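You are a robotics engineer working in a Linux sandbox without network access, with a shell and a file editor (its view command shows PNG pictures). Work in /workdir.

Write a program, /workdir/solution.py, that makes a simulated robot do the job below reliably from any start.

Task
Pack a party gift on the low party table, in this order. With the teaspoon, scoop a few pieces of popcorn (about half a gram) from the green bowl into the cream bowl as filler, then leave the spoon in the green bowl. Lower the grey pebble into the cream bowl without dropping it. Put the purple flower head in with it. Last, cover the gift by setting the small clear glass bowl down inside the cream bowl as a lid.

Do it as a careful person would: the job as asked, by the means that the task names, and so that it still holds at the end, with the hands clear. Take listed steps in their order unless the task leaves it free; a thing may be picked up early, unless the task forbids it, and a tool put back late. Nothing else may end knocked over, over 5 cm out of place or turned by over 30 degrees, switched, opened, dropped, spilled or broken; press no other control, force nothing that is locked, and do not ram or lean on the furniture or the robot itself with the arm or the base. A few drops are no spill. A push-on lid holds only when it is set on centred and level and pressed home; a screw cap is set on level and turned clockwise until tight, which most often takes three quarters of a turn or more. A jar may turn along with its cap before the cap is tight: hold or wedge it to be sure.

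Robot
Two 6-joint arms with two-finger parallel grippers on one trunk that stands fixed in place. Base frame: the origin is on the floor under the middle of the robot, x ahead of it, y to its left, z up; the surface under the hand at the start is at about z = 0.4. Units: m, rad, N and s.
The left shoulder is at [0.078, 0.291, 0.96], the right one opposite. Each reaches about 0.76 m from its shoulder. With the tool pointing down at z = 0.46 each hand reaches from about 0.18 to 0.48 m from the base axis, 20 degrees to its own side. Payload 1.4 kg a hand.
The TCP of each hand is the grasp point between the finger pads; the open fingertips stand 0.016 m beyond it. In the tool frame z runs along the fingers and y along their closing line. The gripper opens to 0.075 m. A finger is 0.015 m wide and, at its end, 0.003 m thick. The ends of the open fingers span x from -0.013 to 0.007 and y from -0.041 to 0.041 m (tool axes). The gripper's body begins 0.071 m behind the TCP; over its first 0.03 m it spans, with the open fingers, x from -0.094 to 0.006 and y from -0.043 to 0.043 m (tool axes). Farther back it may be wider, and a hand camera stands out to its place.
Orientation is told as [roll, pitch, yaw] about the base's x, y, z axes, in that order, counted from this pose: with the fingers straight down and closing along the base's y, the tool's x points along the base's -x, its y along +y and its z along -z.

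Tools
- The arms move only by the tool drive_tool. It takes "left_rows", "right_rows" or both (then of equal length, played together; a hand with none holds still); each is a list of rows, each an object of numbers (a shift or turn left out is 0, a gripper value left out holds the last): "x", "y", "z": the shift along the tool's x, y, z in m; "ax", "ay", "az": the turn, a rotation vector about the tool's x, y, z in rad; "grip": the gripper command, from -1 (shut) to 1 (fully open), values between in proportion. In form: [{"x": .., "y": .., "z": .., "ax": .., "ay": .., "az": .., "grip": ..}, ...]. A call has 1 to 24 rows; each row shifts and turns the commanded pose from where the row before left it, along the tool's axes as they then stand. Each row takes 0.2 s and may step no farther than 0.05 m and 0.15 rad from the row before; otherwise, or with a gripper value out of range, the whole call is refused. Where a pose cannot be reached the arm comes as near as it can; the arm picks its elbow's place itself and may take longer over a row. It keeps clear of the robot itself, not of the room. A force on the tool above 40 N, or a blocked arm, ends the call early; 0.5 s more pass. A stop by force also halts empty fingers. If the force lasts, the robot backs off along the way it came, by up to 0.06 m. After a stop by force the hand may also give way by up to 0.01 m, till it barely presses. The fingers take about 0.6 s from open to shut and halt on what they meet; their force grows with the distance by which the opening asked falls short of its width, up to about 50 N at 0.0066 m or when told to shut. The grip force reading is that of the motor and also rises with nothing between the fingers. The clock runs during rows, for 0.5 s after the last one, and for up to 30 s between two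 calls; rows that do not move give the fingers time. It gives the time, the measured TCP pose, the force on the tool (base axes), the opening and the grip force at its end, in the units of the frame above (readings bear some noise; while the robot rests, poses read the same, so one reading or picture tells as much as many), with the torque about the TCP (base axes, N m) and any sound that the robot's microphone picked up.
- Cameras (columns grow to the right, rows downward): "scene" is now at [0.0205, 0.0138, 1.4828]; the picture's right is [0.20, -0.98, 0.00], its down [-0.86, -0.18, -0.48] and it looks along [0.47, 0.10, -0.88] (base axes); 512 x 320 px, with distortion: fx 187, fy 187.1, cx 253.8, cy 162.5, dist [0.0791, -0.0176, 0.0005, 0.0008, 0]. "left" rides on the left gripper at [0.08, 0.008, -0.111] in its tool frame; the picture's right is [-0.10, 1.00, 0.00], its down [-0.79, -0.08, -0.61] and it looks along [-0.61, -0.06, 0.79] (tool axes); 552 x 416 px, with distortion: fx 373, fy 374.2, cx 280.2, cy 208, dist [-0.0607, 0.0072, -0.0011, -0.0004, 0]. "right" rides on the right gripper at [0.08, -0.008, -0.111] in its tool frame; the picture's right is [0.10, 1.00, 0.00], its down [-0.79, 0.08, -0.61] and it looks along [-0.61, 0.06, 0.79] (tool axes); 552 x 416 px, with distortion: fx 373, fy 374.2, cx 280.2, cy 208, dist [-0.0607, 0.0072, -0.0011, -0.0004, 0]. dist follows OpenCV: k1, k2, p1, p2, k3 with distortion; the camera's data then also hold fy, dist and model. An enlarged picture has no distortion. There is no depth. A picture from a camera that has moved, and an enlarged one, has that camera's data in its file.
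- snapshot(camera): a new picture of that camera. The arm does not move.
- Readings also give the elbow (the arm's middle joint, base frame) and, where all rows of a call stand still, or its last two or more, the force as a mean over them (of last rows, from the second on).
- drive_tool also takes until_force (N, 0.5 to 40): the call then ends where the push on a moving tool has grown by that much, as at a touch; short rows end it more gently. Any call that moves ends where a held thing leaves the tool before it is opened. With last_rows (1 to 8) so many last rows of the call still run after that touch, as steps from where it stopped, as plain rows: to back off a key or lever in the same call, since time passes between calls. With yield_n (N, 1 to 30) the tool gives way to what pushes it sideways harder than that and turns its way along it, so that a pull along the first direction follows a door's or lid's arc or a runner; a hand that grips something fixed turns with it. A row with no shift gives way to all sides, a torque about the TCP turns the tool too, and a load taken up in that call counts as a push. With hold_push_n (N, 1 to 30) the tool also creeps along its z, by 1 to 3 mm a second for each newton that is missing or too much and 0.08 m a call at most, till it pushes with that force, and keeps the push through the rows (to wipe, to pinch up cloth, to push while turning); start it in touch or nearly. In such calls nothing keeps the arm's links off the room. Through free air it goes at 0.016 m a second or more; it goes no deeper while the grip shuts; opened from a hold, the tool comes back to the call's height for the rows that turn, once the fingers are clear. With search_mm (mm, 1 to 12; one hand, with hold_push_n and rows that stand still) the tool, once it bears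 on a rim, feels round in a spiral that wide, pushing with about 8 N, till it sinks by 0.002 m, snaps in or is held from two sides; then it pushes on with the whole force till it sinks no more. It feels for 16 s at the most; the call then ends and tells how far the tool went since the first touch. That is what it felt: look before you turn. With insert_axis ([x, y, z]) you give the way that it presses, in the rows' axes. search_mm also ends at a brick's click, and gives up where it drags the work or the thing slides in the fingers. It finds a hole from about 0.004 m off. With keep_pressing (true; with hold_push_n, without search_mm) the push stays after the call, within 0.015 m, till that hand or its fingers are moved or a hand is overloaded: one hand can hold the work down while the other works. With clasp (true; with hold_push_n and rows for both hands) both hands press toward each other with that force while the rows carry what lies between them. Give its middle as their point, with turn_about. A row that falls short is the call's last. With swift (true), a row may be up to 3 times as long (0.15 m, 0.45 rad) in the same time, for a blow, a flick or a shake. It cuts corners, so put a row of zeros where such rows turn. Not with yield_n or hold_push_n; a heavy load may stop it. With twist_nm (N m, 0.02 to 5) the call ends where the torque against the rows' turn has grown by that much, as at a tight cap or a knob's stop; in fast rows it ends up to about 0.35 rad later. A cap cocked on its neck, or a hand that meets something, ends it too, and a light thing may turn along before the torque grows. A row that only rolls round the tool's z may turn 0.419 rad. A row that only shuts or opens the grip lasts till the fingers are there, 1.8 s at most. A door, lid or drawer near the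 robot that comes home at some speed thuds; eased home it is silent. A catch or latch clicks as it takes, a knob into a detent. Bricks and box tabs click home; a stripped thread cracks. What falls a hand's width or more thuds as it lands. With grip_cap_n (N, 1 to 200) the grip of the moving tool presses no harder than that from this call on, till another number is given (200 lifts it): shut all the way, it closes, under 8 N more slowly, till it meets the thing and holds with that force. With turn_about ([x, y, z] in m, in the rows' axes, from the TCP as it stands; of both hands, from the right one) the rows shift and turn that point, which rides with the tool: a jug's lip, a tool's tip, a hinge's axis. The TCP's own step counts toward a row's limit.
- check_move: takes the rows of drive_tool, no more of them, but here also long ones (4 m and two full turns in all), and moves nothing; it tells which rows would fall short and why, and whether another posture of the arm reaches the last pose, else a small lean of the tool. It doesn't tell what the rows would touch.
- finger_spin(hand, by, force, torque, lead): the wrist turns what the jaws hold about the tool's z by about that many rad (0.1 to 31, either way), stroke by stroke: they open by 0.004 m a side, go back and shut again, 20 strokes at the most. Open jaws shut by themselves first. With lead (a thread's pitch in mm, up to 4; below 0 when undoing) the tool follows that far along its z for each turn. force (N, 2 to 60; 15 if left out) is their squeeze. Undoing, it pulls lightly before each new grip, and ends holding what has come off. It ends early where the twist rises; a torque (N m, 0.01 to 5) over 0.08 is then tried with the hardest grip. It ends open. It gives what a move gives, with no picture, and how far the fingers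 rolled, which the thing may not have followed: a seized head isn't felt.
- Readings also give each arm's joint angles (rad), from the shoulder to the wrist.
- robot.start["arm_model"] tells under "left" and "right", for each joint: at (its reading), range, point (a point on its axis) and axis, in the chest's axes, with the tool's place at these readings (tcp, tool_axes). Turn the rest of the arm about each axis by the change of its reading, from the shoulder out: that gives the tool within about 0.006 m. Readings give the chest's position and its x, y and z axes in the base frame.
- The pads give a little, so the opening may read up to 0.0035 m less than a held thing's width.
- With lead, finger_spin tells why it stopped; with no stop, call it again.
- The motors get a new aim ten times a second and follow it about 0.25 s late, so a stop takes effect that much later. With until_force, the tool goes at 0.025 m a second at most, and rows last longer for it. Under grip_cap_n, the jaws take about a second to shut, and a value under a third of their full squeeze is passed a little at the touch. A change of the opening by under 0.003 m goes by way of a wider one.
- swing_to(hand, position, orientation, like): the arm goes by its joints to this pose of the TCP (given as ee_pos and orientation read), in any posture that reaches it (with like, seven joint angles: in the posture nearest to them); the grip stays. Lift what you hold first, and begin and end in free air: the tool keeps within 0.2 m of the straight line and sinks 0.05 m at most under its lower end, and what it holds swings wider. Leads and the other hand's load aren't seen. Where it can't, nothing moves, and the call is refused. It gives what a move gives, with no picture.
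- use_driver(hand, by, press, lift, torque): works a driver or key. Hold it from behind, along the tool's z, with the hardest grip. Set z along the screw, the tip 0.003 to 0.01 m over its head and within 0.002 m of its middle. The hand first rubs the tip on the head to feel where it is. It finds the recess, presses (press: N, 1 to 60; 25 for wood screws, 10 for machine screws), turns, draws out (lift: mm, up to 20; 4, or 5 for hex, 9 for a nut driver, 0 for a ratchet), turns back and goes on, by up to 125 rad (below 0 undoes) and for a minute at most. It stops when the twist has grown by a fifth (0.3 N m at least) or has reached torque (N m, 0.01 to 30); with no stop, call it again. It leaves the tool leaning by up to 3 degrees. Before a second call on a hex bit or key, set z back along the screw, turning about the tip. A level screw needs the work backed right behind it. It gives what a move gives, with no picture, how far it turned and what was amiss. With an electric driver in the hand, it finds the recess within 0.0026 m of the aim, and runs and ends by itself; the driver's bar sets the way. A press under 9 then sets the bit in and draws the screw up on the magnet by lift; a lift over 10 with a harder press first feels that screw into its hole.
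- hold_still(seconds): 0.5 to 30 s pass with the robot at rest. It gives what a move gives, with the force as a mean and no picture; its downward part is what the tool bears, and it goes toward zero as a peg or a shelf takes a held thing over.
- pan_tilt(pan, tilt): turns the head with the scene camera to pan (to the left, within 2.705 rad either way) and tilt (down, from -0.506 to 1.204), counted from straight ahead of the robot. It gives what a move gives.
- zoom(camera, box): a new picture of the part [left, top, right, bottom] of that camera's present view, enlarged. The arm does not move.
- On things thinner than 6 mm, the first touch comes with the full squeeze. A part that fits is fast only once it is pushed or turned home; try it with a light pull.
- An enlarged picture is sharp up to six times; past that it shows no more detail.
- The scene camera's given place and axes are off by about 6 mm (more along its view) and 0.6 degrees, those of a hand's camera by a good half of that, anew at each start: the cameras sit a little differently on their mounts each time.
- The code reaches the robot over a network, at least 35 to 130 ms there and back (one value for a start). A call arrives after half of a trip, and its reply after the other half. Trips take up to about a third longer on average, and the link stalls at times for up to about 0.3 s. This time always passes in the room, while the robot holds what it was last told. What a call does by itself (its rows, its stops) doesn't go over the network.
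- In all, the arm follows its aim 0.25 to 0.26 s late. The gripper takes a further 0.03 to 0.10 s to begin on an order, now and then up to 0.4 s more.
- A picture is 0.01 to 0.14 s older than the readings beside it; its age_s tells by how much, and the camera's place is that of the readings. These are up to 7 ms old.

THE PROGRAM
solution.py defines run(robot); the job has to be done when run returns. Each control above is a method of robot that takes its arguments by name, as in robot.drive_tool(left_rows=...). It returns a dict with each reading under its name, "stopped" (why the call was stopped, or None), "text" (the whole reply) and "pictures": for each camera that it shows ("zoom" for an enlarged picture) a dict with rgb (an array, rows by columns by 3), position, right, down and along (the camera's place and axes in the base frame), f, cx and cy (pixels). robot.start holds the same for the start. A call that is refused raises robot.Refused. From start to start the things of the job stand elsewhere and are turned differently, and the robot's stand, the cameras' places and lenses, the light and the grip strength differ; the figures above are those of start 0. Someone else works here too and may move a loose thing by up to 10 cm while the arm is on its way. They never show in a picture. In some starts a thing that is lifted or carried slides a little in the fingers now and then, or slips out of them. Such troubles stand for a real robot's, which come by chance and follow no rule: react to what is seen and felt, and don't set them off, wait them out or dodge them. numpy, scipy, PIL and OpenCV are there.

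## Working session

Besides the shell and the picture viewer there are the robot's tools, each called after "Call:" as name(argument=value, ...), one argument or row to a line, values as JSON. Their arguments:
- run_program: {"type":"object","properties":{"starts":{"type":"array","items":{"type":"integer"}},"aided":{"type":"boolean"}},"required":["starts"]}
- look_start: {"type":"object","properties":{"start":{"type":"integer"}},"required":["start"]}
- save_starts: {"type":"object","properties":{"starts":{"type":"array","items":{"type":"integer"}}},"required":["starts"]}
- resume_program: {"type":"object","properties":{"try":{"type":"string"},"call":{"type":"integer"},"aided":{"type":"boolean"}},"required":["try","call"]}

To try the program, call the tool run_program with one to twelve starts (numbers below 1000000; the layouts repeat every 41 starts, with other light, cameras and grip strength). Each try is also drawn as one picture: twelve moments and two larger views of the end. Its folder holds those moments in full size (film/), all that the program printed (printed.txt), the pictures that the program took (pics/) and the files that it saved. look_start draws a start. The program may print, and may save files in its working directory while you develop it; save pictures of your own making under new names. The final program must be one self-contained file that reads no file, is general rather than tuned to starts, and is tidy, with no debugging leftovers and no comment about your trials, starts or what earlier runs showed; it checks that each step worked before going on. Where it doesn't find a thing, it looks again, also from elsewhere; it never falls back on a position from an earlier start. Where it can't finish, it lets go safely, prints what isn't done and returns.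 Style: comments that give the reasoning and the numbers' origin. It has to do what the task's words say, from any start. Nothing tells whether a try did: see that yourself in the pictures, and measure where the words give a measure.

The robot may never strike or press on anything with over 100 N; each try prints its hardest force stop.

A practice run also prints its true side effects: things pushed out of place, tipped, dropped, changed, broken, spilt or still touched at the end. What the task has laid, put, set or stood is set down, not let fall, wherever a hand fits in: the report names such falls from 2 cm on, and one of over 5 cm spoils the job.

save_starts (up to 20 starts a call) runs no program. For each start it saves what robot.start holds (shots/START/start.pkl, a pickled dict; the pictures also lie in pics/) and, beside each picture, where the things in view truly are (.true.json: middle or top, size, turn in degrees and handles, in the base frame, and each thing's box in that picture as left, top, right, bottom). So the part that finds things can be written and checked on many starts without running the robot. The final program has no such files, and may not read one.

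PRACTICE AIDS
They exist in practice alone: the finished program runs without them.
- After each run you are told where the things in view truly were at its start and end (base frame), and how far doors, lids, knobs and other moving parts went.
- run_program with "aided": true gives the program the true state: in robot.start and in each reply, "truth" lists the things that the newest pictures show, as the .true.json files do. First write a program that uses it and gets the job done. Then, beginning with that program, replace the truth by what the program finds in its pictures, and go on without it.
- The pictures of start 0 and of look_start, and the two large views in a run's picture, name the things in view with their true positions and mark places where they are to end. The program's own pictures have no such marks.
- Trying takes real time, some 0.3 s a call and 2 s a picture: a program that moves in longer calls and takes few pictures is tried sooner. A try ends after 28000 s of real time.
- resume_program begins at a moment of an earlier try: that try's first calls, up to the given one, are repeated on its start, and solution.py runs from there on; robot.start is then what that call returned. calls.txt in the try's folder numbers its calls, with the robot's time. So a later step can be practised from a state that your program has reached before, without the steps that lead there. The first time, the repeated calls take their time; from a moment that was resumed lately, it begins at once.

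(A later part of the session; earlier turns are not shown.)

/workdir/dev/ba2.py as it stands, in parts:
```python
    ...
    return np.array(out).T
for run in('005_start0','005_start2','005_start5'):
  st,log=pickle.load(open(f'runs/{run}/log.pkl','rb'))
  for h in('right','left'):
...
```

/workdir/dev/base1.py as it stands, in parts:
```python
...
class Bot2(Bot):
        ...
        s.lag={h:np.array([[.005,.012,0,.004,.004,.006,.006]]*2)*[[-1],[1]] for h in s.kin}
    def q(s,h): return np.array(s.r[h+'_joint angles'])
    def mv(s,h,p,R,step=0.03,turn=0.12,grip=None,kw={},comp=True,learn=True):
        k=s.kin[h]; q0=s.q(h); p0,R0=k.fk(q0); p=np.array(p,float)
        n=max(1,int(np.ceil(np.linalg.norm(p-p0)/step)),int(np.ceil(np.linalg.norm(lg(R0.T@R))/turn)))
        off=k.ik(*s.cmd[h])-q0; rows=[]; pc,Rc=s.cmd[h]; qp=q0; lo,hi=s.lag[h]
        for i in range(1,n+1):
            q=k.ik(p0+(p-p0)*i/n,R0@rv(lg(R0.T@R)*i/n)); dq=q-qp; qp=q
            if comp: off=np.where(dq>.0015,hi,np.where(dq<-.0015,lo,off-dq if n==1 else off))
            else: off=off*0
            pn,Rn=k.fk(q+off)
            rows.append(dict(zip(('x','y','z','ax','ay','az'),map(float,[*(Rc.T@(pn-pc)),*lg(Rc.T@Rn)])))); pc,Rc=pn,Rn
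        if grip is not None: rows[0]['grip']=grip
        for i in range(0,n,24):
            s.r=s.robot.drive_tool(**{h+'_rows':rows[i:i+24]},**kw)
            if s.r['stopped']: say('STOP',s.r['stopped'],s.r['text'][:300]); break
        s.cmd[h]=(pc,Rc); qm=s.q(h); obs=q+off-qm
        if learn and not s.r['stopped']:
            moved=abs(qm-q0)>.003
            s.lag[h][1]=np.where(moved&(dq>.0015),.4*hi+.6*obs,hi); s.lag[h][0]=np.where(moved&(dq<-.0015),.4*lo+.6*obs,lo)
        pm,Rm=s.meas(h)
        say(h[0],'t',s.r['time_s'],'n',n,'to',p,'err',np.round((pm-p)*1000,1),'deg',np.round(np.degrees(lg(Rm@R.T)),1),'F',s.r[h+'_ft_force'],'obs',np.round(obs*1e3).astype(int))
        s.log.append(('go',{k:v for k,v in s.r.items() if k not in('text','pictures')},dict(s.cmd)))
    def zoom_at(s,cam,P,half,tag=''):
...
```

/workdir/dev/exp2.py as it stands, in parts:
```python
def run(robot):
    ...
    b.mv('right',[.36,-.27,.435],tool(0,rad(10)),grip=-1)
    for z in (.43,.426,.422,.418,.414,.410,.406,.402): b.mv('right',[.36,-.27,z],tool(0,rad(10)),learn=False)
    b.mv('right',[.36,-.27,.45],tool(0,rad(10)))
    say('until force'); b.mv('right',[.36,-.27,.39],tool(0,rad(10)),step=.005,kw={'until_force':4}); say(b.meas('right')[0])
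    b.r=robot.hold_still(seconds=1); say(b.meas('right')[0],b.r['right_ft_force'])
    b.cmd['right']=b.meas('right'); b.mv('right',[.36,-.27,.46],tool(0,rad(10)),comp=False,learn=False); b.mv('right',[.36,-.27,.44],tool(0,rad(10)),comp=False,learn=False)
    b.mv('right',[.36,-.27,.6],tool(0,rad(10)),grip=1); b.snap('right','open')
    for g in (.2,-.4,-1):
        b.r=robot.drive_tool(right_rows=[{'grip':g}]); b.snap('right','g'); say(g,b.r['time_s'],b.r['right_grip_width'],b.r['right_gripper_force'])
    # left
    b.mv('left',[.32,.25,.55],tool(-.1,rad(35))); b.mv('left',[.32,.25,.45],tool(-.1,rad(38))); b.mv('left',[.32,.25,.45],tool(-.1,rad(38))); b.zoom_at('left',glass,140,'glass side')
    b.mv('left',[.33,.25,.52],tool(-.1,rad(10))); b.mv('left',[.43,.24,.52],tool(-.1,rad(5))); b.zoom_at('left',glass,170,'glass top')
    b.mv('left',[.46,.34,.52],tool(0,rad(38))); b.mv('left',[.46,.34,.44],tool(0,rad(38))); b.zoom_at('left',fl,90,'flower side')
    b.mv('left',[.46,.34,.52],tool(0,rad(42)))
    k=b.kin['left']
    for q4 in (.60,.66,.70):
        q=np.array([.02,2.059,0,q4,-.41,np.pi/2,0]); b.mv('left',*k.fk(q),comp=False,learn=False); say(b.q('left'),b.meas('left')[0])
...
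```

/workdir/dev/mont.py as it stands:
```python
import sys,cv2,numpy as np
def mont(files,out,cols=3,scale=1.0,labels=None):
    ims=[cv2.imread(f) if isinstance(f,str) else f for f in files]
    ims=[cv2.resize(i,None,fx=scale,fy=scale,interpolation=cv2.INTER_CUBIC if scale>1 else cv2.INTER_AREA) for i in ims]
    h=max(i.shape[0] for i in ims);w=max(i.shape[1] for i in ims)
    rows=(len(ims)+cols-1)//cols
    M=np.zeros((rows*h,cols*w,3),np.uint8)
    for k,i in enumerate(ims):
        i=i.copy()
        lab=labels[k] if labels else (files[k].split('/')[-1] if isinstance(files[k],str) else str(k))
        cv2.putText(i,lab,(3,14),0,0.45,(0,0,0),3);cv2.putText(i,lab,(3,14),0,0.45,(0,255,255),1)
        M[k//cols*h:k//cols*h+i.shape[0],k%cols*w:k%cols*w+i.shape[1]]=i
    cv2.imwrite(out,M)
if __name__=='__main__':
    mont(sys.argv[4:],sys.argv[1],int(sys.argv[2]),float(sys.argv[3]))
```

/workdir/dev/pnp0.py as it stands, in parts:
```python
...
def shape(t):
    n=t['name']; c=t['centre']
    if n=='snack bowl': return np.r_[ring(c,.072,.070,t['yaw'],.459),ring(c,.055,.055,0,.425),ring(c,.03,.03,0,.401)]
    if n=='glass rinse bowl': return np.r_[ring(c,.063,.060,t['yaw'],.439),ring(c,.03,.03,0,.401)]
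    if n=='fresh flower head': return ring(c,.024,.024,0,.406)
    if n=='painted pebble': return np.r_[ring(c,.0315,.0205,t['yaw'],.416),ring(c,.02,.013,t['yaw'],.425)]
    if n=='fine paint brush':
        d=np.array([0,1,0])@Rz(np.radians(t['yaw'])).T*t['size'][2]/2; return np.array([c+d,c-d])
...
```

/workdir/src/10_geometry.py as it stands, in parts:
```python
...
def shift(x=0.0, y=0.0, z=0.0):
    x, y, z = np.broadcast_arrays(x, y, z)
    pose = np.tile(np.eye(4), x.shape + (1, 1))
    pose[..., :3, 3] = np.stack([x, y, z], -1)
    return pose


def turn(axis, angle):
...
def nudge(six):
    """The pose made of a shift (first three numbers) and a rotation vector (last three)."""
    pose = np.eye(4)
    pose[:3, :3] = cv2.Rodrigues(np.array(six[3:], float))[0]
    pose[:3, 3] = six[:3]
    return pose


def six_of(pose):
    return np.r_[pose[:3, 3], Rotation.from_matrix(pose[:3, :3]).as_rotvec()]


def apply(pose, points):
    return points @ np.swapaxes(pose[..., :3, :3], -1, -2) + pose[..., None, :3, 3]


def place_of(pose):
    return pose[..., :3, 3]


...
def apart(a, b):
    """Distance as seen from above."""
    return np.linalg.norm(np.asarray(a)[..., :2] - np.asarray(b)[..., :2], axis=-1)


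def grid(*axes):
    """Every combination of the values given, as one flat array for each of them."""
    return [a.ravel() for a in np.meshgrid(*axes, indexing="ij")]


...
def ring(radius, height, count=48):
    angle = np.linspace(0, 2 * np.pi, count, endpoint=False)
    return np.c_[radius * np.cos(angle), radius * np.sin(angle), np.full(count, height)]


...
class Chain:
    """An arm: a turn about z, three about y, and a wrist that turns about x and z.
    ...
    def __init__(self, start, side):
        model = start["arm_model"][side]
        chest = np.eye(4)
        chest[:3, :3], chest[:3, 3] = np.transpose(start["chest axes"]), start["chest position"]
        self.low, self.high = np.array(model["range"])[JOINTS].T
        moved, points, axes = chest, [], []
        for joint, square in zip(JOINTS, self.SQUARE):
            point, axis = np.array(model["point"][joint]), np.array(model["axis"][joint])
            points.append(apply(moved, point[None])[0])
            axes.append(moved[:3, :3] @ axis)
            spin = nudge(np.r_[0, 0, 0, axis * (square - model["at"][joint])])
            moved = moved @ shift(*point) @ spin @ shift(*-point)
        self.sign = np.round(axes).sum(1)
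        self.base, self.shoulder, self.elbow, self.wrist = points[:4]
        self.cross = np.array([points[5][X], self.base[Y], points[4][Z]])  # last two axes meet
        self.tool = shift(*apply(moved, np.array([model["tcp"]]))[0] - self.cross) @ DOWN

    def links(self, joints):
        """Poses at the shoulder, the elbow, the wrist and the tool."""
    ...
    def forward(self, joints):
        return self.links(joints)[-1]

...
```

```bash
cd /workdir/src && cat > 20_belief.py <<'E'
# --------------------------------------------------------------------------- belief

ARMS = ("left", "right")
THINGS = ("green bowl", "cream bowl", "glass bowl", "pebble", "flower", "spoon")

# Standard deviations of a thing's shift and turn along its own axes.
ON_TABLE = np.array([30 * MM, 30 * MM, 0.4 * MM, 0.2 * DEG, 0.2 * DEG, 20 * DEG])
ANYHOW = np.array([30 * MM, 30 * MM, 15 * MM, 20 * DEG, 20 * DEG, 20 * DEG])


def jacobian(function, at, which):
    value = function(at)
    steps = np.eye(len(at))[which] * 1e-5
    return value, np.transpose([function(at + step) - value for step in steps]) / 1e-5


class Belief:
    """A Kalman filter over all that the readings and the first guesses get wrong.

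    Every entry has six numbers. An arm has its joints' zero errors, and a part
    that changes with the posture ("give"). A camera has the error of its mount,
    a thing the offset from the pose at which it was first put down here.
    """

    def __init__(self, chains):
        spreads = {"scene camera": [6 * MM] * 3 + [0.6 * DEG] * 3}
        for side in ARMS:
            spreads[side] = [1.2 * DEG] * 3 + [2 * DEG] * 3  # adds up to the stated 2-6 degrees
            spreads[side + " give"] = [0.25 * DEG] * 6
            spreads[side + " camera"] = [3 * MM] * 3 + [0.35 * DEG] * 3
        spreads.update({name: ON_TABLE for name in THINGS})
        self.slot = {name: np.arange(6) + 6 * k for k, name in enumerate(spreads)}
        self.spreads = {name: np.array(spread) for name, spread in spreads.items()}
        self.mean = np.zeros(6 * len(spreads))
        self.cov = np.diag(np.concatenate(list(spreads.values())) ** 2)
        self.chains = chains
        self.anchor = {}  # a thing's pose, in the base frame or in its holder's tool frame
        self.holder = {}

    def entry(self, name, state=None):
        return (self.mean if state is None else state)[self.slot[name]]

    def joint_error(self, side, state=None):
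        return self.entry(side, state) + self.entry(side + " give", state)

    def tool(self, side, joints, state=None):
        return self.chains[side].forward(joints[side] + self.joint_error(side, state))

    def thing(self, name, joints, state=None):
        pose = self.anchor[name] @ nudge(self.entry(name, state))
        return self.tool(self.holder[name], joints, state) @ pose if self.holder[name] else pose

    def put(self, name, pose, spread, holder=None):
        """Start afresh with a thing: it is at about this pose."""
        slot = self.slot[name]
        self.anchor[name], self.holder[name] = pose, holder
        self.mean[slot] = self.cov[slot] = self.cov[:, slot] = 0
        self.cov[slot, slot] = np.square(spread)

    def travel(self, side, distance):
        """The joints have turned this far (rad); a radian makes the give all but new."""
        slot, kept = self.slot[side + " give"], np.exp(-distance)
        self.mean[slot] *= kept
        self.cov[slot] *= kept
        self.cov[:, slot] *= kept
        self.cov[slot, slot] += (1 - kept**2) * self.spreads[side + " give"] ** 2

    def update(self, misfit, names, limit=np.inf):
        """Take in a measurement, unless it is too unlikely (chi-square over limit).

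        misfit gives, for a state, the measurement's errors in standard deviations;
        names are the entries that it depends on.
        """
        which = np.concatenate([self.slot[name] for name in dict.fromkeys(names)])
        prior, state = self.cov[np.ix_(which, which)], self.mean
        for _ in range(3):
            errors, slope = jacobian(misfit, state, which)
            weight = slope.T @ slope
            soften = np.linalg.inv(np.eye(len(which)) + weight @ prior)
            pull = soften @ slope.T @ (slope @ (state - self.mean)[which] - errors)
            state = self.mean + self.cov[:, which] @ pull
        if pull @ prior @ pull + np.sum(misfit(state) ** 2) > limit:
            return False
        self.mean = state
        self.cov = self.cov - self.cov[:, which] @ soften @ weight @ self.cov[which]
        self.cov = (self.cov + self.cov.T) / 2
        return True


E
cat > 15_shapes.py <<'E'
# --------------------------------------------------------------------------- shapes
# Measured in close-up pictures. A thing's frame has its origin under its middle,
# on what it stands on; x runs along it.

# Outer radius against height, from the foot to the rim. The walls are 3-4 mm thick.
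BOWL_WALL = MM * np.array([(28, 1), (46.4, 10), (54.6, 20), (59, 30), (64.6, 40), (69.2, 50),
                           (72.2, 57), (70, 59.5)])
GLASS_WALL = MM * np.array([(28, 0), (43, 9), (53, 21), (59, 32), (62, 39)])
BOWL_FLOOR, BOWL_RIM = 7 * MM, 61 * MM
GLASS_FLOOR, GLASS_RIM = 5 * MM, 40 * MM

# Stations along the spoon from its tip to the handle's end: x, half width, height.
SPOON_LINE = MM * np.array([
    (70, 0.5, 7.5), (68, 4.5, 7.6), (64, 8.3, 7.9), (57, 11.8, 8.4), (47, 13.9, 9),
    (37, 12.8, 9.8), (30, 9, 10.8), (26, 4.8, 11.6), (23, 2.4, 12.2), (17, 2.1, 13),
    (0, 2.6, 10.8), (-20, 3.3, 6.5), (-43, 4.1, 2.6), (-58, 4.2, 1.3), (-66, 4, 1.8),
    (-70, 1.5, 2.3)])
SPOON_CUP = np.array([47, 0, 2]) * MM  # the deepest place of its bowl
PEBBLE_SIZE = np.array([63, 41, 23]) * MM
FLOWER_SIZE = np.array([48, 48, 12]) * MM


def ellipsoid(size):
    levels = np.linspace(-80, 80, 9) * DEG
    return np.concatenate([ring(np.cos(a), 1 + np.sin(a), 32) for a in levels]) * size / 2


def box(xs, ys, zs):
    return np.transpose(grid(xs, ys, zs)) * MM


def hand_parts(side, opening):
    """Corners of the hand's convex parts in the tool frame: two fingers, rack, motor, camera.

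    The sizes are the stated ones, widened to what the pictures show of the fingers' roots.
    """
    finger = np.r_[box([-7, 6], [0, 3], [16]), box([-94, 7], [0, 30], [-66])]
    finger = finger + [0, opening / 2, 0]
    sideways = 8 if side == "left" else -8
    return [finger, finger * [1, -1, 1],
            box([-94, 7], [-45, 45], [-66, -90]),
            box([-78, -10], [-32, 32], [-90, -200]),
            box([73, 104], [sideways - 13, sideways + 13], [-106, -138])]


E
cat > 30_vision.py <<'E'
# --------------------------------------------------------------------------- pictures


def ramp(value, low, high):
    return np.clip((value - low) / (high - low), 0, 1)


def camera_pose(picture):
    """The stated pose of a picture's camera: x to the right, y down, z along the view."""
    pose = shift(*picture["position"])
    axes = np.transpose([picture["right"], picture["down"], picture["along"]])
    pose[:3, :3] = Rotation.from_matrix(axes).as_matrix()
    return pose


class View:
    """A picture without distortion, with its colours counted from the table paper's.

    Logarithms of colour ratios do not change in a shadow, and taking off the
    paper's own values removes the light's and the camera's cast. That leaves three
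    maps: blue (blue over red), green (green over both) and light (brightness).
    """

    def __init__(self, picture, camera, mount, joints, openings, belief):
        self.camera, self.mount, self.belief = camera, mount, belief
        self.joints, self.openings = dict(joints), dict(openings)
        self.focal, self.centre = picture["f"], np.array([picture["cx"], picture["cy"]])
        self.rgb = picture["rgb"]
        if "dist" in picture:
            ideal = np.array([[self.focal, 0, self.centre[0]], [0, self.focal, self.centre[1]],
                              [0, 0, 1]])
            lens = ideal.copy()
            lens[1, 1] = picture["fy"]
            self.rgb = cv2.undistort(self.rgb, lens, np.array(picture["dist"]), None, ideal)
        self.hidden = self.robot_mask()
        red, green, blue = cv2.split(np.log(cv2.GaussianBlur(np.float32(self.rgb), (0, 0), 0.7) + 4))
        colour = np.dstack([blue - red, green - (red + blue) / 2, green])
        self.blue, self.green, self.light = cv2.split(colour - np.float32(self.paper(colour)))

    def pose(self, state=None):
        pose = self.mount @ nudge(self.belief.entry(self.camera + " camera", state))
        if self.camera in ARMS:
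            pose = self.belief.tool(self.camera, self.joints, state) @ pose
        return pose

    def flatten(self, points):
        """Pixels of points given in the camera's frame."""
        return points[..., :2] / np.maximum(points[..., 2:], 0.01) * self.focal + self.centre

    def pixels(self, points):
        return self.flatten(apply(np.linalg.inv(self.pose()), points))

    def on_level(self, pixels, height):
        """Where the rays of these pixels meet the level plane at that height."""
        pose = self.pose()
        rays = np.c_[(pixels - self.centre) / self.focal, np.ones(len(pixels))] @ pose[:3, :3].T
        return place_of(pose) + rays * (height - pose[Z, 3]) / np.minimum(rays[:, Z:], -0.05)

    def sample(self, image, pixels):
        """The image's values there; not a number outside it and where the robot is in the way."""
        return map_coordinates(np.where(self.hidden, np.nan, image),
                               [pixels[..., 1], pixels[..., 0]], order=1, cval=np.nan)

    def robot_mask(self):
        """Pixels that either arm covers, with a margin for what is not known of its place."""
        mask = np.zeros(self.rgb.shape[:2], np.uint8)
        to_camera = np.linalg.inv(self.pose())
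        for side in ARMS:
            true_joints = self.joints[side] + self.belief.joint_error(side)
            *bends, tool = self.belief.chains[side].links(true_joints)
            parts = [apply(tool, part) for part in hand_parts(side, self.openings[side])]
            if side == self.camera:
                parts = parts[:3]
            else:
                cube = box(*[[-35, 35]] * 3)  # the links are about 7 cm thick
                ends = [place_of(bend) + cube for bend in bends] + [parts[3]]
                parts += [np.r_[a, b] for a, b in zip(ends, ends[1:])]
            for part in parts:
                part = apply(to_camera, part)
                if part[:, Z].min() > 0.02:
                    cv2.fillConvexPoly(mask, cv2.convexHull(np.int32(self.flatten(part))), 1)
        return cv2.dilate(mask, np.ones((11, 11), np.uint8)) > 0

    def paper(self, colour):
        """The commonest colour of the table within the arms' reach, away from the bowls."""
        xs, ys = grid(np.arange(0.34, 0.64, 0.004), np.arange(-0.34, 0.38, 0.004))
        points = np.c_[xs, ys, np.full(len(xs), TABLE)]
        for name in ("green bowl", "cream bowl"):
            if name in self.belief.anchor:
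                points = points[apart(points, place_of(self.belief.thing(name, self.joints))) > 0.1]
        pixels = self.pixels(points)
        values = np.transpose([self.sample(channel, pixels) for channel in cv2.split(colour)])
        values = values[np.isfinite(values[:, 0])]
        if len(values) < 100:
            values = colour[~self.hidden]
        scale = np.array([0.04, 0.02, 0.25])  # how much the paper itself varies
        values = values[::max(len(values) // 600, 1)]
        alike = np.linalg.norm((values[:, None] - values) / scale, axis=-1) < 1
        return values[alike[alike.sum(1).argmax()]].mean(0)


class Look:
    """What a thing looks like, and how to find it in a view.

    Finding has two stages: a template of its outline is laid over the view as
    seen on a level plane, and from the best place the outline is drawn onto the
    picture's edges.
    """

    cell = 2 * MM  # of the level map
    band = 10 * MM  # width of the surround that has to look different
    yaws = np.zeros(1)
    least_score = 0.3
    least_step = 0.3
    roughness = 0.3 * MM  # how far the true outline may lie from the model's
    convex = True

    def __init__(self, points, height):
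        self.points, self.height = points, height

    def likeness(self, view):
        """How much each pixel looks like the thing, from 0 to 1."""
        raise NotImplementedError

    def contrast(self, view):
        """A map that steps down at the thing's outline."""
        return self.likeness(view)

    def contour(self, flat):
        """Indices of the model's points that go round its outline, given their 2D places."""
        return cv2.convexHull(np.float32(flat), returnPoints=False)[:, 0] if self.convex \
            else np.arange(len(flat))

    def template(self, yaw, sight):
        points = apply(turn(Z, yaw), self.points)
        flat = points[:, :2] - sight[:2] / sight[Z] * (points[:, Z:] - self.height)
        half = int((abs(flat).max() + self.band) / self.cell) + 2
        inside = np.zeros((2 * half + 1,) * 2, np.uint8)
        corners = np.int32(16 * (flat[self.contour(flat), ::-1] / self.cell + half))
        cv2.fillPoly(inside, [corners], 1, shift=4)
        away = cv2.distanceTransform(1 - inside, cv2.DIST_L2, 3) * self.cell
        inside, around = self.trim(inside), (away > self.cell) & (away <= self.cell + self.band)
        return np.float32(inside / inside.sum() - around / around.sum())

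    def trim(self, inside):
        """The part of the thing's inside that has its colour."""
        return inside

    def spot(self, view, middle, reach, base):
        """The best place within reach of middle for the thing standing at the height base.

        Gives its pose and a score, which is 1 for a perfect match in full view.
        """
        steps = np.arange(-reach - 0.08, reach + 0.08, self.cell)
        xs, ys = np.meshgrid(middle[X] + steps, middle[Y] + steps, indexing="ij")
        points = np.dstack([xs, ys, np.full(xs.shape, base + self.height)])
        seen = np.float32(np.nan_to_num(view.sample(self.likeness(view), view.pixels(points)) - 0.5))
        sight = np.r_[middle[:2], base] - place_of(view.pose())
        within, best = apart(points, middle) <= reach, (-1, None)
        for yaw in self.yaws:
            scores = np.where(within, cv2.filter2D(seen, -1, self.template(yaw, sight)), -1)
            k = np.unravel_index(scores.argmax(), scores.shape)
            if scores[k] > best[0]:
                best = scores[k], shift(xs[k], ys[k], base) @ turn(Z, yaw)
        return best[1], float(best[0])

    def outline(self, view, pose, count=140):
        """Points evenly round the outline of the thing at pose (camera frame), with normals."""
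        flat = view.flatten(apply(pose, self.points))
        order = self.contour(flat)
        order = np.r_[order, order[0]]
        sides = np.diff(flat[order], axis=0)
        way = np.r_[0, np.cumsum(np.linalg.norm(sides, axis=1) + 1e-9)]
        at = (np.arange(count) + 0.5) * way[-1] / count
        points = np.transpose([np.interp(at, way, column) for column in self.points[order].T])
        sides = sides[np.searchsorted(way, at) - 1]
        outward = np.sign(cv2.contourArea(np.float32(flat[order]), True))
        return points, outward * sides[:, ::-1] * [1, -1] / np.linalg.norm(sides, axis=1)[:, None]

    def clean(self, view, rays):
        """Whether the picture is as it should be around an edge at each step of these rays."""
        return True

    def edges(self, view, contrast, pixels, normals, reach):
        """The strongest step within reach (pixels) along each normal: its offset, or nan."""
        steps = np.arange(-reach, reach + 0.1, 0.5)

        def rays(offset):
            return pixels[:, None] + (steps + offset)[:, None] * normals[:, None]

        drop = sum(view.sample(contrast, rays(-d)) - view.sample(contrast, rays(d))
                   for d in (0.7, 1.7)) / 2
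        shown = np.isfinite(drop[:, len(steps) // 2])
        drop = np.nan_to_num(drop) * self.clean(view, rays) * (1 - 0.3 * (steps / reach) ** 2)
        top = drop.max(1, keepdims=True)
        peak = np.maximum(drop - 0.6 * top, 0) * (abs(steps - steps[drop.argmax(1), None]) < 2.2)
        offsets = peak @ steps / (peak.sum(1) + 1e-9)
        return np.where(shown & (top[:, 0] > self.least_step), offsets, np.nan), shown

    def trace(self, view, pose, spread):
        """Draw the outline onto the edges, from about this pose. Gives a Sighting or None."""
        start = np.linalg.inv(view.pose()) @ pose
        scale = view.focal / max(start[Z, 3], 0.05)  # pixels per metre
        contrast, six = self.contrast(view), np.zeros(6)
        for reach in np.maximum(self.band * scale * np.array([1, 0.7, 0.5, 0.3, 0.2]), 2.5):
            points, normals = self.outline(view, start @ nudge(six))
            pixels = view.flatten(apply(start @ nudge(six), points))
            offsets, shown = self.edges(view, contrast, pixels, normals, reach)
            hit = np.isfinite(offsets)
            if hit.sum() < 15:
                return None
            sighting = Sighting(view, points[hit], normals[hit],
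                                pixels[hit] + offsets[hit, None] * normals[hit])
            noise = max(np.hypot(0.5, self.roughness * scale), reach / 6)
            for _ in range(3):
                errors, slope = jacobian(lambda s: sighting.errors(start @ nudge(s)), six, range(6))
                weighed = slope.T / (noise**2 + errors**2) / 5  # five neighbours err alike
                six = six - np.linalg.solve(weighed @ slope + np.diag(spread**-2.0),
                                            weighed @ errors + six / spread**2)
        good = abs(sighting.errors(start @ nudge(six))) < 2.5 * noise
        sighting = Sighting(view, sighting.points[good], sighting.normals[good],
                            sighting.pixels[good])
        sighting.pose = pose @ nudge(six)
        sighting.noise = noise * np.sqrt(max(good.sum() / 15, 1))  # worth 15 separate points
        sighting.shown, sighting.share = shown.mean(), good.sum() / shown.sum()
        return sighting


class Sighting:
    """Points of a thing's model, and the edges in a view that they belong on."""

    def __init__(self, view, points, normals, pixels):
        self.view, self.points, self.normals, self.pixels = view, points, normals, pixels

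    def errors(self, pose):
        """Distances (pixels) from the edges, with the thing at pose in the camera's frame."""
        return np.sum((self.view.flatten(apply(pose, self.points)) - self.pixels) * self.normals, 1)


class BowlLook(Look):
    """Both snack bowls are bluer than the paper, the cream by 0.2 and the green by 0.55."""

    cell = 3 * MM
    least_step = 0.045

    def __init__(self, green):
        super().__init__(np.concatenate([ring(r, z, 90) for r, z in BOWL_WALL]), BOWL_RIM)
        self.is_green = green

    def likeness(self, view):
        if self.is_green:
            return ramp(view.blue, 0.2, 0.35) * ramp(view.green, 0.04, 0.09)
        return (ramp(view.blue, 0.05, 0.12) * ramp(view.blue, 0.45, 0.35)
                * ramp(abs(view.green), 0.08, 0.05) * ramp(view.light, -0.3, -0.1))

    def trim(self, inside):
        """Only the outer 25 mm: the middle may be filled."""
        return inside * (cv2.distanceTransform(inside, cv2.DIST_L2, 3) * self.cell < 25 * MM)

    def contrast(self, view):
        return view.blue

    def clean(self, view, rays):
        return ((abs(view.sample(view.blue, rays(4))) < 0.09)
                & (view.sample(view.light, rays(4)) > -0.8)
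                & (view.sample(view.blue, rays(-4)) > 0.1)
                & (view.sample(view.light, rays(-4)) > -0.5))


E
cat > /workdir/dev/load.py <<'E'
import glob,pickle,sys,os,json,time
sys.path.insert(0,'/workdir/dev')
for _f in sorted(glob.glob('/workdir/src/[0-9]*.py')): exec(compile(open(_f).read(),_f,'exec'))
from mont import mont
np.set_printoptions(precision=2,suppress=True,linewidth=190)
def true_poses(truth):
    out={}; B=sorted([t for t in truth if t['name']=='snack bowl'],key=lambda t:t['centre'][1])
    names={'teaspoon':'spoon','painted pebble':'pebble','fresh flower head':'flower','glass rinse bowl':'glass bowl'}
    for t in truth:
        n=names.get(t['name'])
        if t['name']=='snack bowl' and len(B)==2: n='green bowl' if t is B[0] else 'cream bowl'
        if n: out[n]=shift(t['centre'][0],t['centre'][1],t['foot_top_z'][0])@turn(Z,t['yaw']*DEG)
    return out
def draw(view,sights=(),extra=()):
    im=view.rgb[...,::-1].copy(); im[view.hidden]=im[view.hidden]//2+np.uint8([60,0,0])
    for s in sights:
        for p in s.pixels: cv2.circle(im,(int(p[0]*4+2),int(p[1]*4+2)),4,(0,0,255),-1,shift=2)
    for P in extra:
        for p in P: cv2.circle(im,(int(p[0]*4+2),int(p[1]*4+2)),3,(0,255,0),-1,shift=2)
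    return im
E
cd /workdir && cat > /tmp/t2.py <<'E'
exec(open('/workdir/dev/load.py').read())
LOOKS={'green bowl':BowlLook(True),'cream bowl':BowlLook(False)}
LOOSE=np.array([20*MM]*3+[4*DEG]*3)
DATA={}
for run in('005_start0','005_start2','005_start5'):
    st,log=pickle.load(open(f'runs/{run}/log.pkl','rb')); TP=true_poses(st['truth'])
    ch={h:Chain(st,h) for h in ARMS}; B=Belief(ch)
    J=lambda r:{h:np.array(r[h+'_joint angles'])[JOINTS] for h in ARMS}
    mount={h:np.linalg.inv(ch[h].forward(J(st)[h]))@camera_pose(st['pictures'][h]) for h in ARMS}
    ims=[];last=J(st); DATA[run]=[]
    for l in log:
        if not((l[0]=='snap' and l[1]!='scene') or (l[0]=='zoom' and l[1]=='scene')): continue
        cam=l[1]; j=J(l[4])
        for h in ARMS: B.travel(h,np.linalg.norm(j[h]-last[h]))
        last=j; t0=time.time()
        v=View(l[3],cam,mount.get(cam,camera_pose(l[3])),j,{h:l[4][h+'_grip_width'] for h in ARMS},B)
        S=[];txt=''
        for n,L in LOOKS.items():
            mid=place_of(B.thing(n,j)) if n in B.anchor else np.array([.45,-.1,.4])
            T,sc=L.spot(v,mid,.11 if n in B.anchor else .3,TABLE)
            txt+=' | %s %.2f'%(n[0],sc)
            if sc<L.least_score: continue
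            s=L.trace(v,T,LOOSE)
            if s is None: continue
            txt+=' sh %.2f %.2f'%(s.shown,s.share)
            if s.share<.4: continue
            if n not in B.anchor: B.put(n,T,ON_TABLE)
            before=np.linalg.inv(v.pose())@B.thing(n,j)
            mis=lambda x:s.errors(np.linalg.inv(v.pose(x))@B.thing(n,j,x))/s.noise
            ok=B.update(mis,[n,cam+' camera']+([cam,cam+' give'] if cam in ARMS else []),60)
            after=np.linalg.inv(v.pose())@B.thing(n,j); d=six_of(np.linalg.inv(before)@after)
            txt+=' %s chi %.0f d %s'%('ok' if ok else 'REJ',np.sum(mis(B.mean)**2),np.r_[d[:3]*1e3,d[3:5]/DEG].round(1)); S.append(s); DATA[run].append((cam,n,s))
        if run=='005_start2': print(cam[0],txt,'%.2fs'%(time.time()-t0))
        ims.append(draw(v,S))
    print(run,[ (place_of(B.thing(n,j))-place_of(TP[n]))*1e3 for n in LOOKS],B.entry('left')/DEG,B.entry('right')/DEG)
    if run=='005_start2': mont(ims[::2][:16],'/tmp/m.png',4,.7)
pickle.dump({r:[(c,n,s.points,s.normals,s.pixels,s.noise,s.view.joints,s.view.mount,s.view.focal,s.view.centre) for c,n,s in D] for r,D in DATA.items()},open('/tmp/sight.pkl','wb'))
E
python3 /tmp/t2.py
```

```text
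005_start0 [array([-5.57,  3.37, -0.09]), array([-6.74,  3.35,  0.06])] [-0.85  1.02 -0.24  0.89 -0.41  5.  ] [-0.23  1.02 -0.86  0.87  0.03  1.03]
s  | g 0.77 sh 1.00 1.00 ok chi 1 d [ 1.4  1.1  7.4 -0.2 -0.4] | c 0.56 sh 0.59 1.00 ok chi 1 d [-0.4 -3.  -0.1  0.   0.1] 0.28s
s  | g 0.44 sh 0.58 1.00 ok chi 2 d [-0.1  0.1  0.4 -0.   0. ] | c 0.92 sh 1.00 1.00 ok chi 1 d [-0.5  0.3  1.2  0.1  0.1] 0.16s
s  | g 0.08 | c 0.61 sh 0.64 1.00 ok chi 1 d [-0.2  0.1  0.4  0.   0. ] 0.09s
s  | g 0.63 sh 0.81 0.99 ok chi 1 d [ 0.1 -0.  -0.1 -0.  -0. ] | c 0.08 0.10s
r  | g 0.56 sh 0.80 0.90 ok chi 14 d [-3.1 11.1 15.4  2.3 -2.5] | c 0.70 sh 0.93 0.56 ok chi 7 d [ 4.8 -0.5 -2.6 -0.6 -0.1] 0.19s
r  | g 0.56 sh 0.89 0.90 ok chi 16 d [ 0.8  4.1  2.3 -0.  -0.3] | c 0.56 sh 0.80 0.52 ok chi 14 d [-0.4 -0.3 -0.3 -0.1  0.1] 0.20s
r  | g 0.53 sh 0.55 0.96 ok chi 2 d [ 6.   3.   0.8  0.4 -0.6] | c 0.59 sh 0.94 0.47 ok chi 17 d [-1.9  0.6  2.2  0.7  0.3] 0.34s
r  | g 0.53 sh 0.55 0.96 ok chi 2 d [-0.8 -0.5  0.2 -0.1  0.1] | c 0.67 sh 1.00 0.49 ok chi 26 d [-0.4  0.6 -0.2 -0.1  0.2] 0.38s
r  | g 0.55 sh 0.58 0.95 ok chi 3 d [ 1.1  2.6  1.5  0.2 -0.2] | c 0.42 sh 0.77 0.31 0.29s
r  | g 0.49 sh 0.49 1.00 ok chi 2 d [-1.6 -0.6 -0.5 -0.1  0.2] | c 0.69 sh 1.00 0.47 ok chi 21 d [-0.5  0.3 -0.5 -0.1  0.1] 0.38s
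r  | g 0.56 sh 0.61 0.93 ok chi 4 d [ 2.3 -1.7  0.5 -0.1 -0.2] | c 0.51 sh 0.87 0.40 ok chi 11 d [-0.3  0.3  0.1 -0.  -0. ] 0.25s
r  | g 0.47 sh 0.81 0.88 ok chi 16 d [ 1.3 -5.2 -1.4 -0.3  0.4] | c 0.56 sh 0.81 0.64 REJ chi 204 d [0. 0. 0. 0. 0.] 0.19s
r  | g 0.62 sh 0.66 0.95 ok chi 2 d [ 3.1  2.8  3.2  0.3 -0.3] | c 0.33 0.26s
r  | g 0.46 sh 0.69 0.86 ok chi 5 d [ 3.2  0.7  1.   0.3 -0.1] | c 0.51 sh 0.87 0.34 0.16s
r  | g 0.45 sh 0.66 0.86 ok chi 6 d [ 1.9 -2.5 -0.6  0.1 -0. ] | c 0.60 sh 0.87 0.30 0.20s
r  | g 0.63 sh 0.89 0.99 ok chi 1 d [0.2 0.1 0.4 0.  0. ] | c 0.72 sh 0.82 0.77 ok chi 10 d [-2.5 -0.5  0.1 -0.1  0. ] 0.20s
r  | g 0.36 sh 0.69 0.89 ok chi 5 d [ 2.2  1.3 -0.3  0.1 -0. ] | c 0.61 sh 0.85 0.49 ok chi 11 d [-0.7 -0.2 -0.3 -0.1 -0. ] 0.17s
r  | g 0.40 sh 0.65 0.93 ok chi 7 d [ 0.5 -0.8  0.2 -0.   0.1] | c 0.62 sh 0.84 0.53 ok chi 11 d [-0.2 -0.1 -0.1  0.  -0. ] 0.18s
r  | g 0.39 sh 0.89 0.63 ok chi 4 d [-0.5  2.3  0.4  0.1  0. ] | c 0.51 sh 0.81 0.52 ok chi 10 d [-0.  -0.1 -0.1 -0.   0. ] 0.26s
r  | g 0.36 sh 0.61 0.92 ok chi 6 d [-0.2  0.9  0.2  0.   0.1] | c 0.61 sh 0.84 0.51 ok chi 8 d [ 0.  -0.1 -0.1 -0.  -0. ] 0.22s
r  | g 0.41 sh 0.90 0.67 ok chi 5 d [ 1.8 -1.9  0.7 -0.1 -0.1] | c 0.56 sh 0.81 0.47 ok chi 11 d [-0.2  0.   0.2  0.  -0. ] 0.22s
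r  | g 0.58 sh 0.65 0.64 ok chi 3 d [-4.4  0.8 -1.   0.   0.3] | c 0.46 sh 0.91 0.17 0.21s
r  | g 0.51 sh 0.85 0.83 ok chi 18 d [-1.1  1.7  0.8  0.2 -0.1] | c 0.65 sh 0.89 0.46 ok chi 8 d [0.7 0.1 0.4 0.1 0.1] 0.21s
r  | g 0.52 sh 0.87 0.89 ok chi 19 d [-1.3 -1.3  1.  -0.2 -0.1] | c 0.61 sh 0.82 0.50 ok chi 9 d [ 2.5  0.1 -0.1  0.2  0. ] 0.20s
r  | g 0.45 sh 0.98 0.73 ok chi 9 d [ 1.2  0.4  1.2  0.  -0.2] | c 0.68 sh 1.00 0.57 ok chi 11 d [-0.1 -0.3 -0.7 -0.2 -0.1] 0.20s
r  | g 0.38 sh 0.81 0.79 ok chi 7 d [ 0.4 -1.  -0.9 -0.   0.1] | c 0.61 sh 0.86 0.47 ok chi 6 d [-0.9 -0.2 -0.1 -0.1 -0. ] 0.21s
l  | g 0.31 sh 0.39 0.87 ok chi 9 d [20.5 -9.2 28.2 -2.6 -1.3] | c 0.73 sh 0.94 0.95 ok chi 6 d [ 9.1 -4.3 -7.2  1.  -1.9] 0.21s
l  | g 0.27 | c 0.48 sh 0.79 0.44 ok chi 7 d [-1.2 -6.8 -1.   0.5 -0.4] 0.17s
l  | g 0.15 | c 0.69 sh 0.72 0.99 ok chi 1 d [-0.8  0.  -0.6 -0.   0.2] 0.16s
l  | g 0.17 | c 0.69 sh 0.70 0.99 ok chi 3 d [ 2.   3.   0.4  0.2 -0. ] 0.15s
l  | g 0.11 | c 0.76 sh 0.87 0.98 ok chi 2 d [ 0.1 -2.9  0.9 -0.3  0. ] 0.15s
l  | g 0.10 | c 0.73 sh 0.78 0.99 ok chi 4 d [ 0.4  3.2 -0.3  0.2  0.1] 0.15s
l  | g 0.20 | c 0.71 sh 0.75 0.99 ok chi 1 d [-2.3 -2.6 -0.6 -0.2  0.2] 0.13s
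l  | g 0.24 | c 0.67 sh 0.82 0.60 ok chi 5 d [ 0.5 -0.5  0.6 -0.1  0. ] 0.13s
l  | g 0.33 sh 0.29 0.49 ok chi 16 d [ 1.8 -0.4  1.  -0.  -0.1] | c 0.65 sh 0.81 0.69 ok chi 11 d [-2.3  1.3  0.4 -0.   0.1] 0.20s
l  | g 0.22 | c 0.63 sh 0.81 0.92 ok chi 4 d [-0.4  0.2 -0.8 -0.  -0. ] 0.13s
l  | g 0.44 sh 1.00 0.71 ok chi 10 d [-1.2 -1.2 -2.1  0.3 -0. ] | c 0.56 sh 0.96 0.65 ok chi 12 d [-1.8  2.3  1.3 -0.1  0.2] 0.19s
l  | g 0.27 | c 0.73 sh 0.80 0.90 ok chi 4 d [ 1.  -1.2  1.8 -0.1 -0.1] 0.15s
l  | g 0.25 | c 0.78 sh 0.91 0.98 ok chi 2 d [-0.8  0.7 -1.   0.   0.1] 0.14s
l  | g 0.25 | c 0.80 sh 0.92 0.98 ok chi 2 d [ 1.9  0.9  0.3 -0.  -0.1] 0.14s
l  | g 0.25 | c 0.75 sh 0.86 0.94 ok chi 2 d [ 0.  -1.8  0.8 -0.1 -0. ] 0.13s
l  | g 0.22 | c 0.75 sh 0.88 0.93 ok chi 2 d [-0.5  2.2 -0.6  0.1  0.1] 0.12s
l  | g 0.28 | c 0.79 sh 0.91 0.98 ok chi 2 d [-1.9 -1.4 -0.4 -0.1  0.1] 0.12s
l  | g 0.29 | c 0.74 sh 0.88 0.68 ok chi 37 d [-3.1  3.6  1.5  0.1  0.1] 0.14s
l  | g 0.13 | c 0.74 sh 0.81 1.00 ok chi 1 d [-1.1  1.9  0.7  0.2  0.2] 0.14s
l  | g 0.09 | c 0.51 sh 0.49 1.00 ok chi 1 d [ 3.3 -2.5  1.5 -0.1 -0.3] 0.14s
l  | g 0.16 | c 0.72 sh 0.80 1.00 ok chi 1 d [ 0.8  0.4  1.  -0.  -0. ] 0.14s
l  | g 0.28 | c 0.61 sh 0.83 0.43 ok chi 17 d [-0.9 -0.1  1.5 -0.1 -0.1] 0.12s
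005_start2 [array([-14.84,   5.38,  -0.35]), array([-16.14,   5.06,   0.35])] [-0.86  0.52 -0.13  3.67 -0.62 -1.62] [-0.46 -0.47  1.42  2.02 -0.96 -1.8 ]
005_start5 [array([1.86, 4.45, 0.17]), array([ 0.33,  3.4 , -0.18])] [-0.46 -0.97  0.77  0.05  0.32  0.78] [ 0.95 -0.76  1.1  -2.87  0.61 -2.1 ]
```

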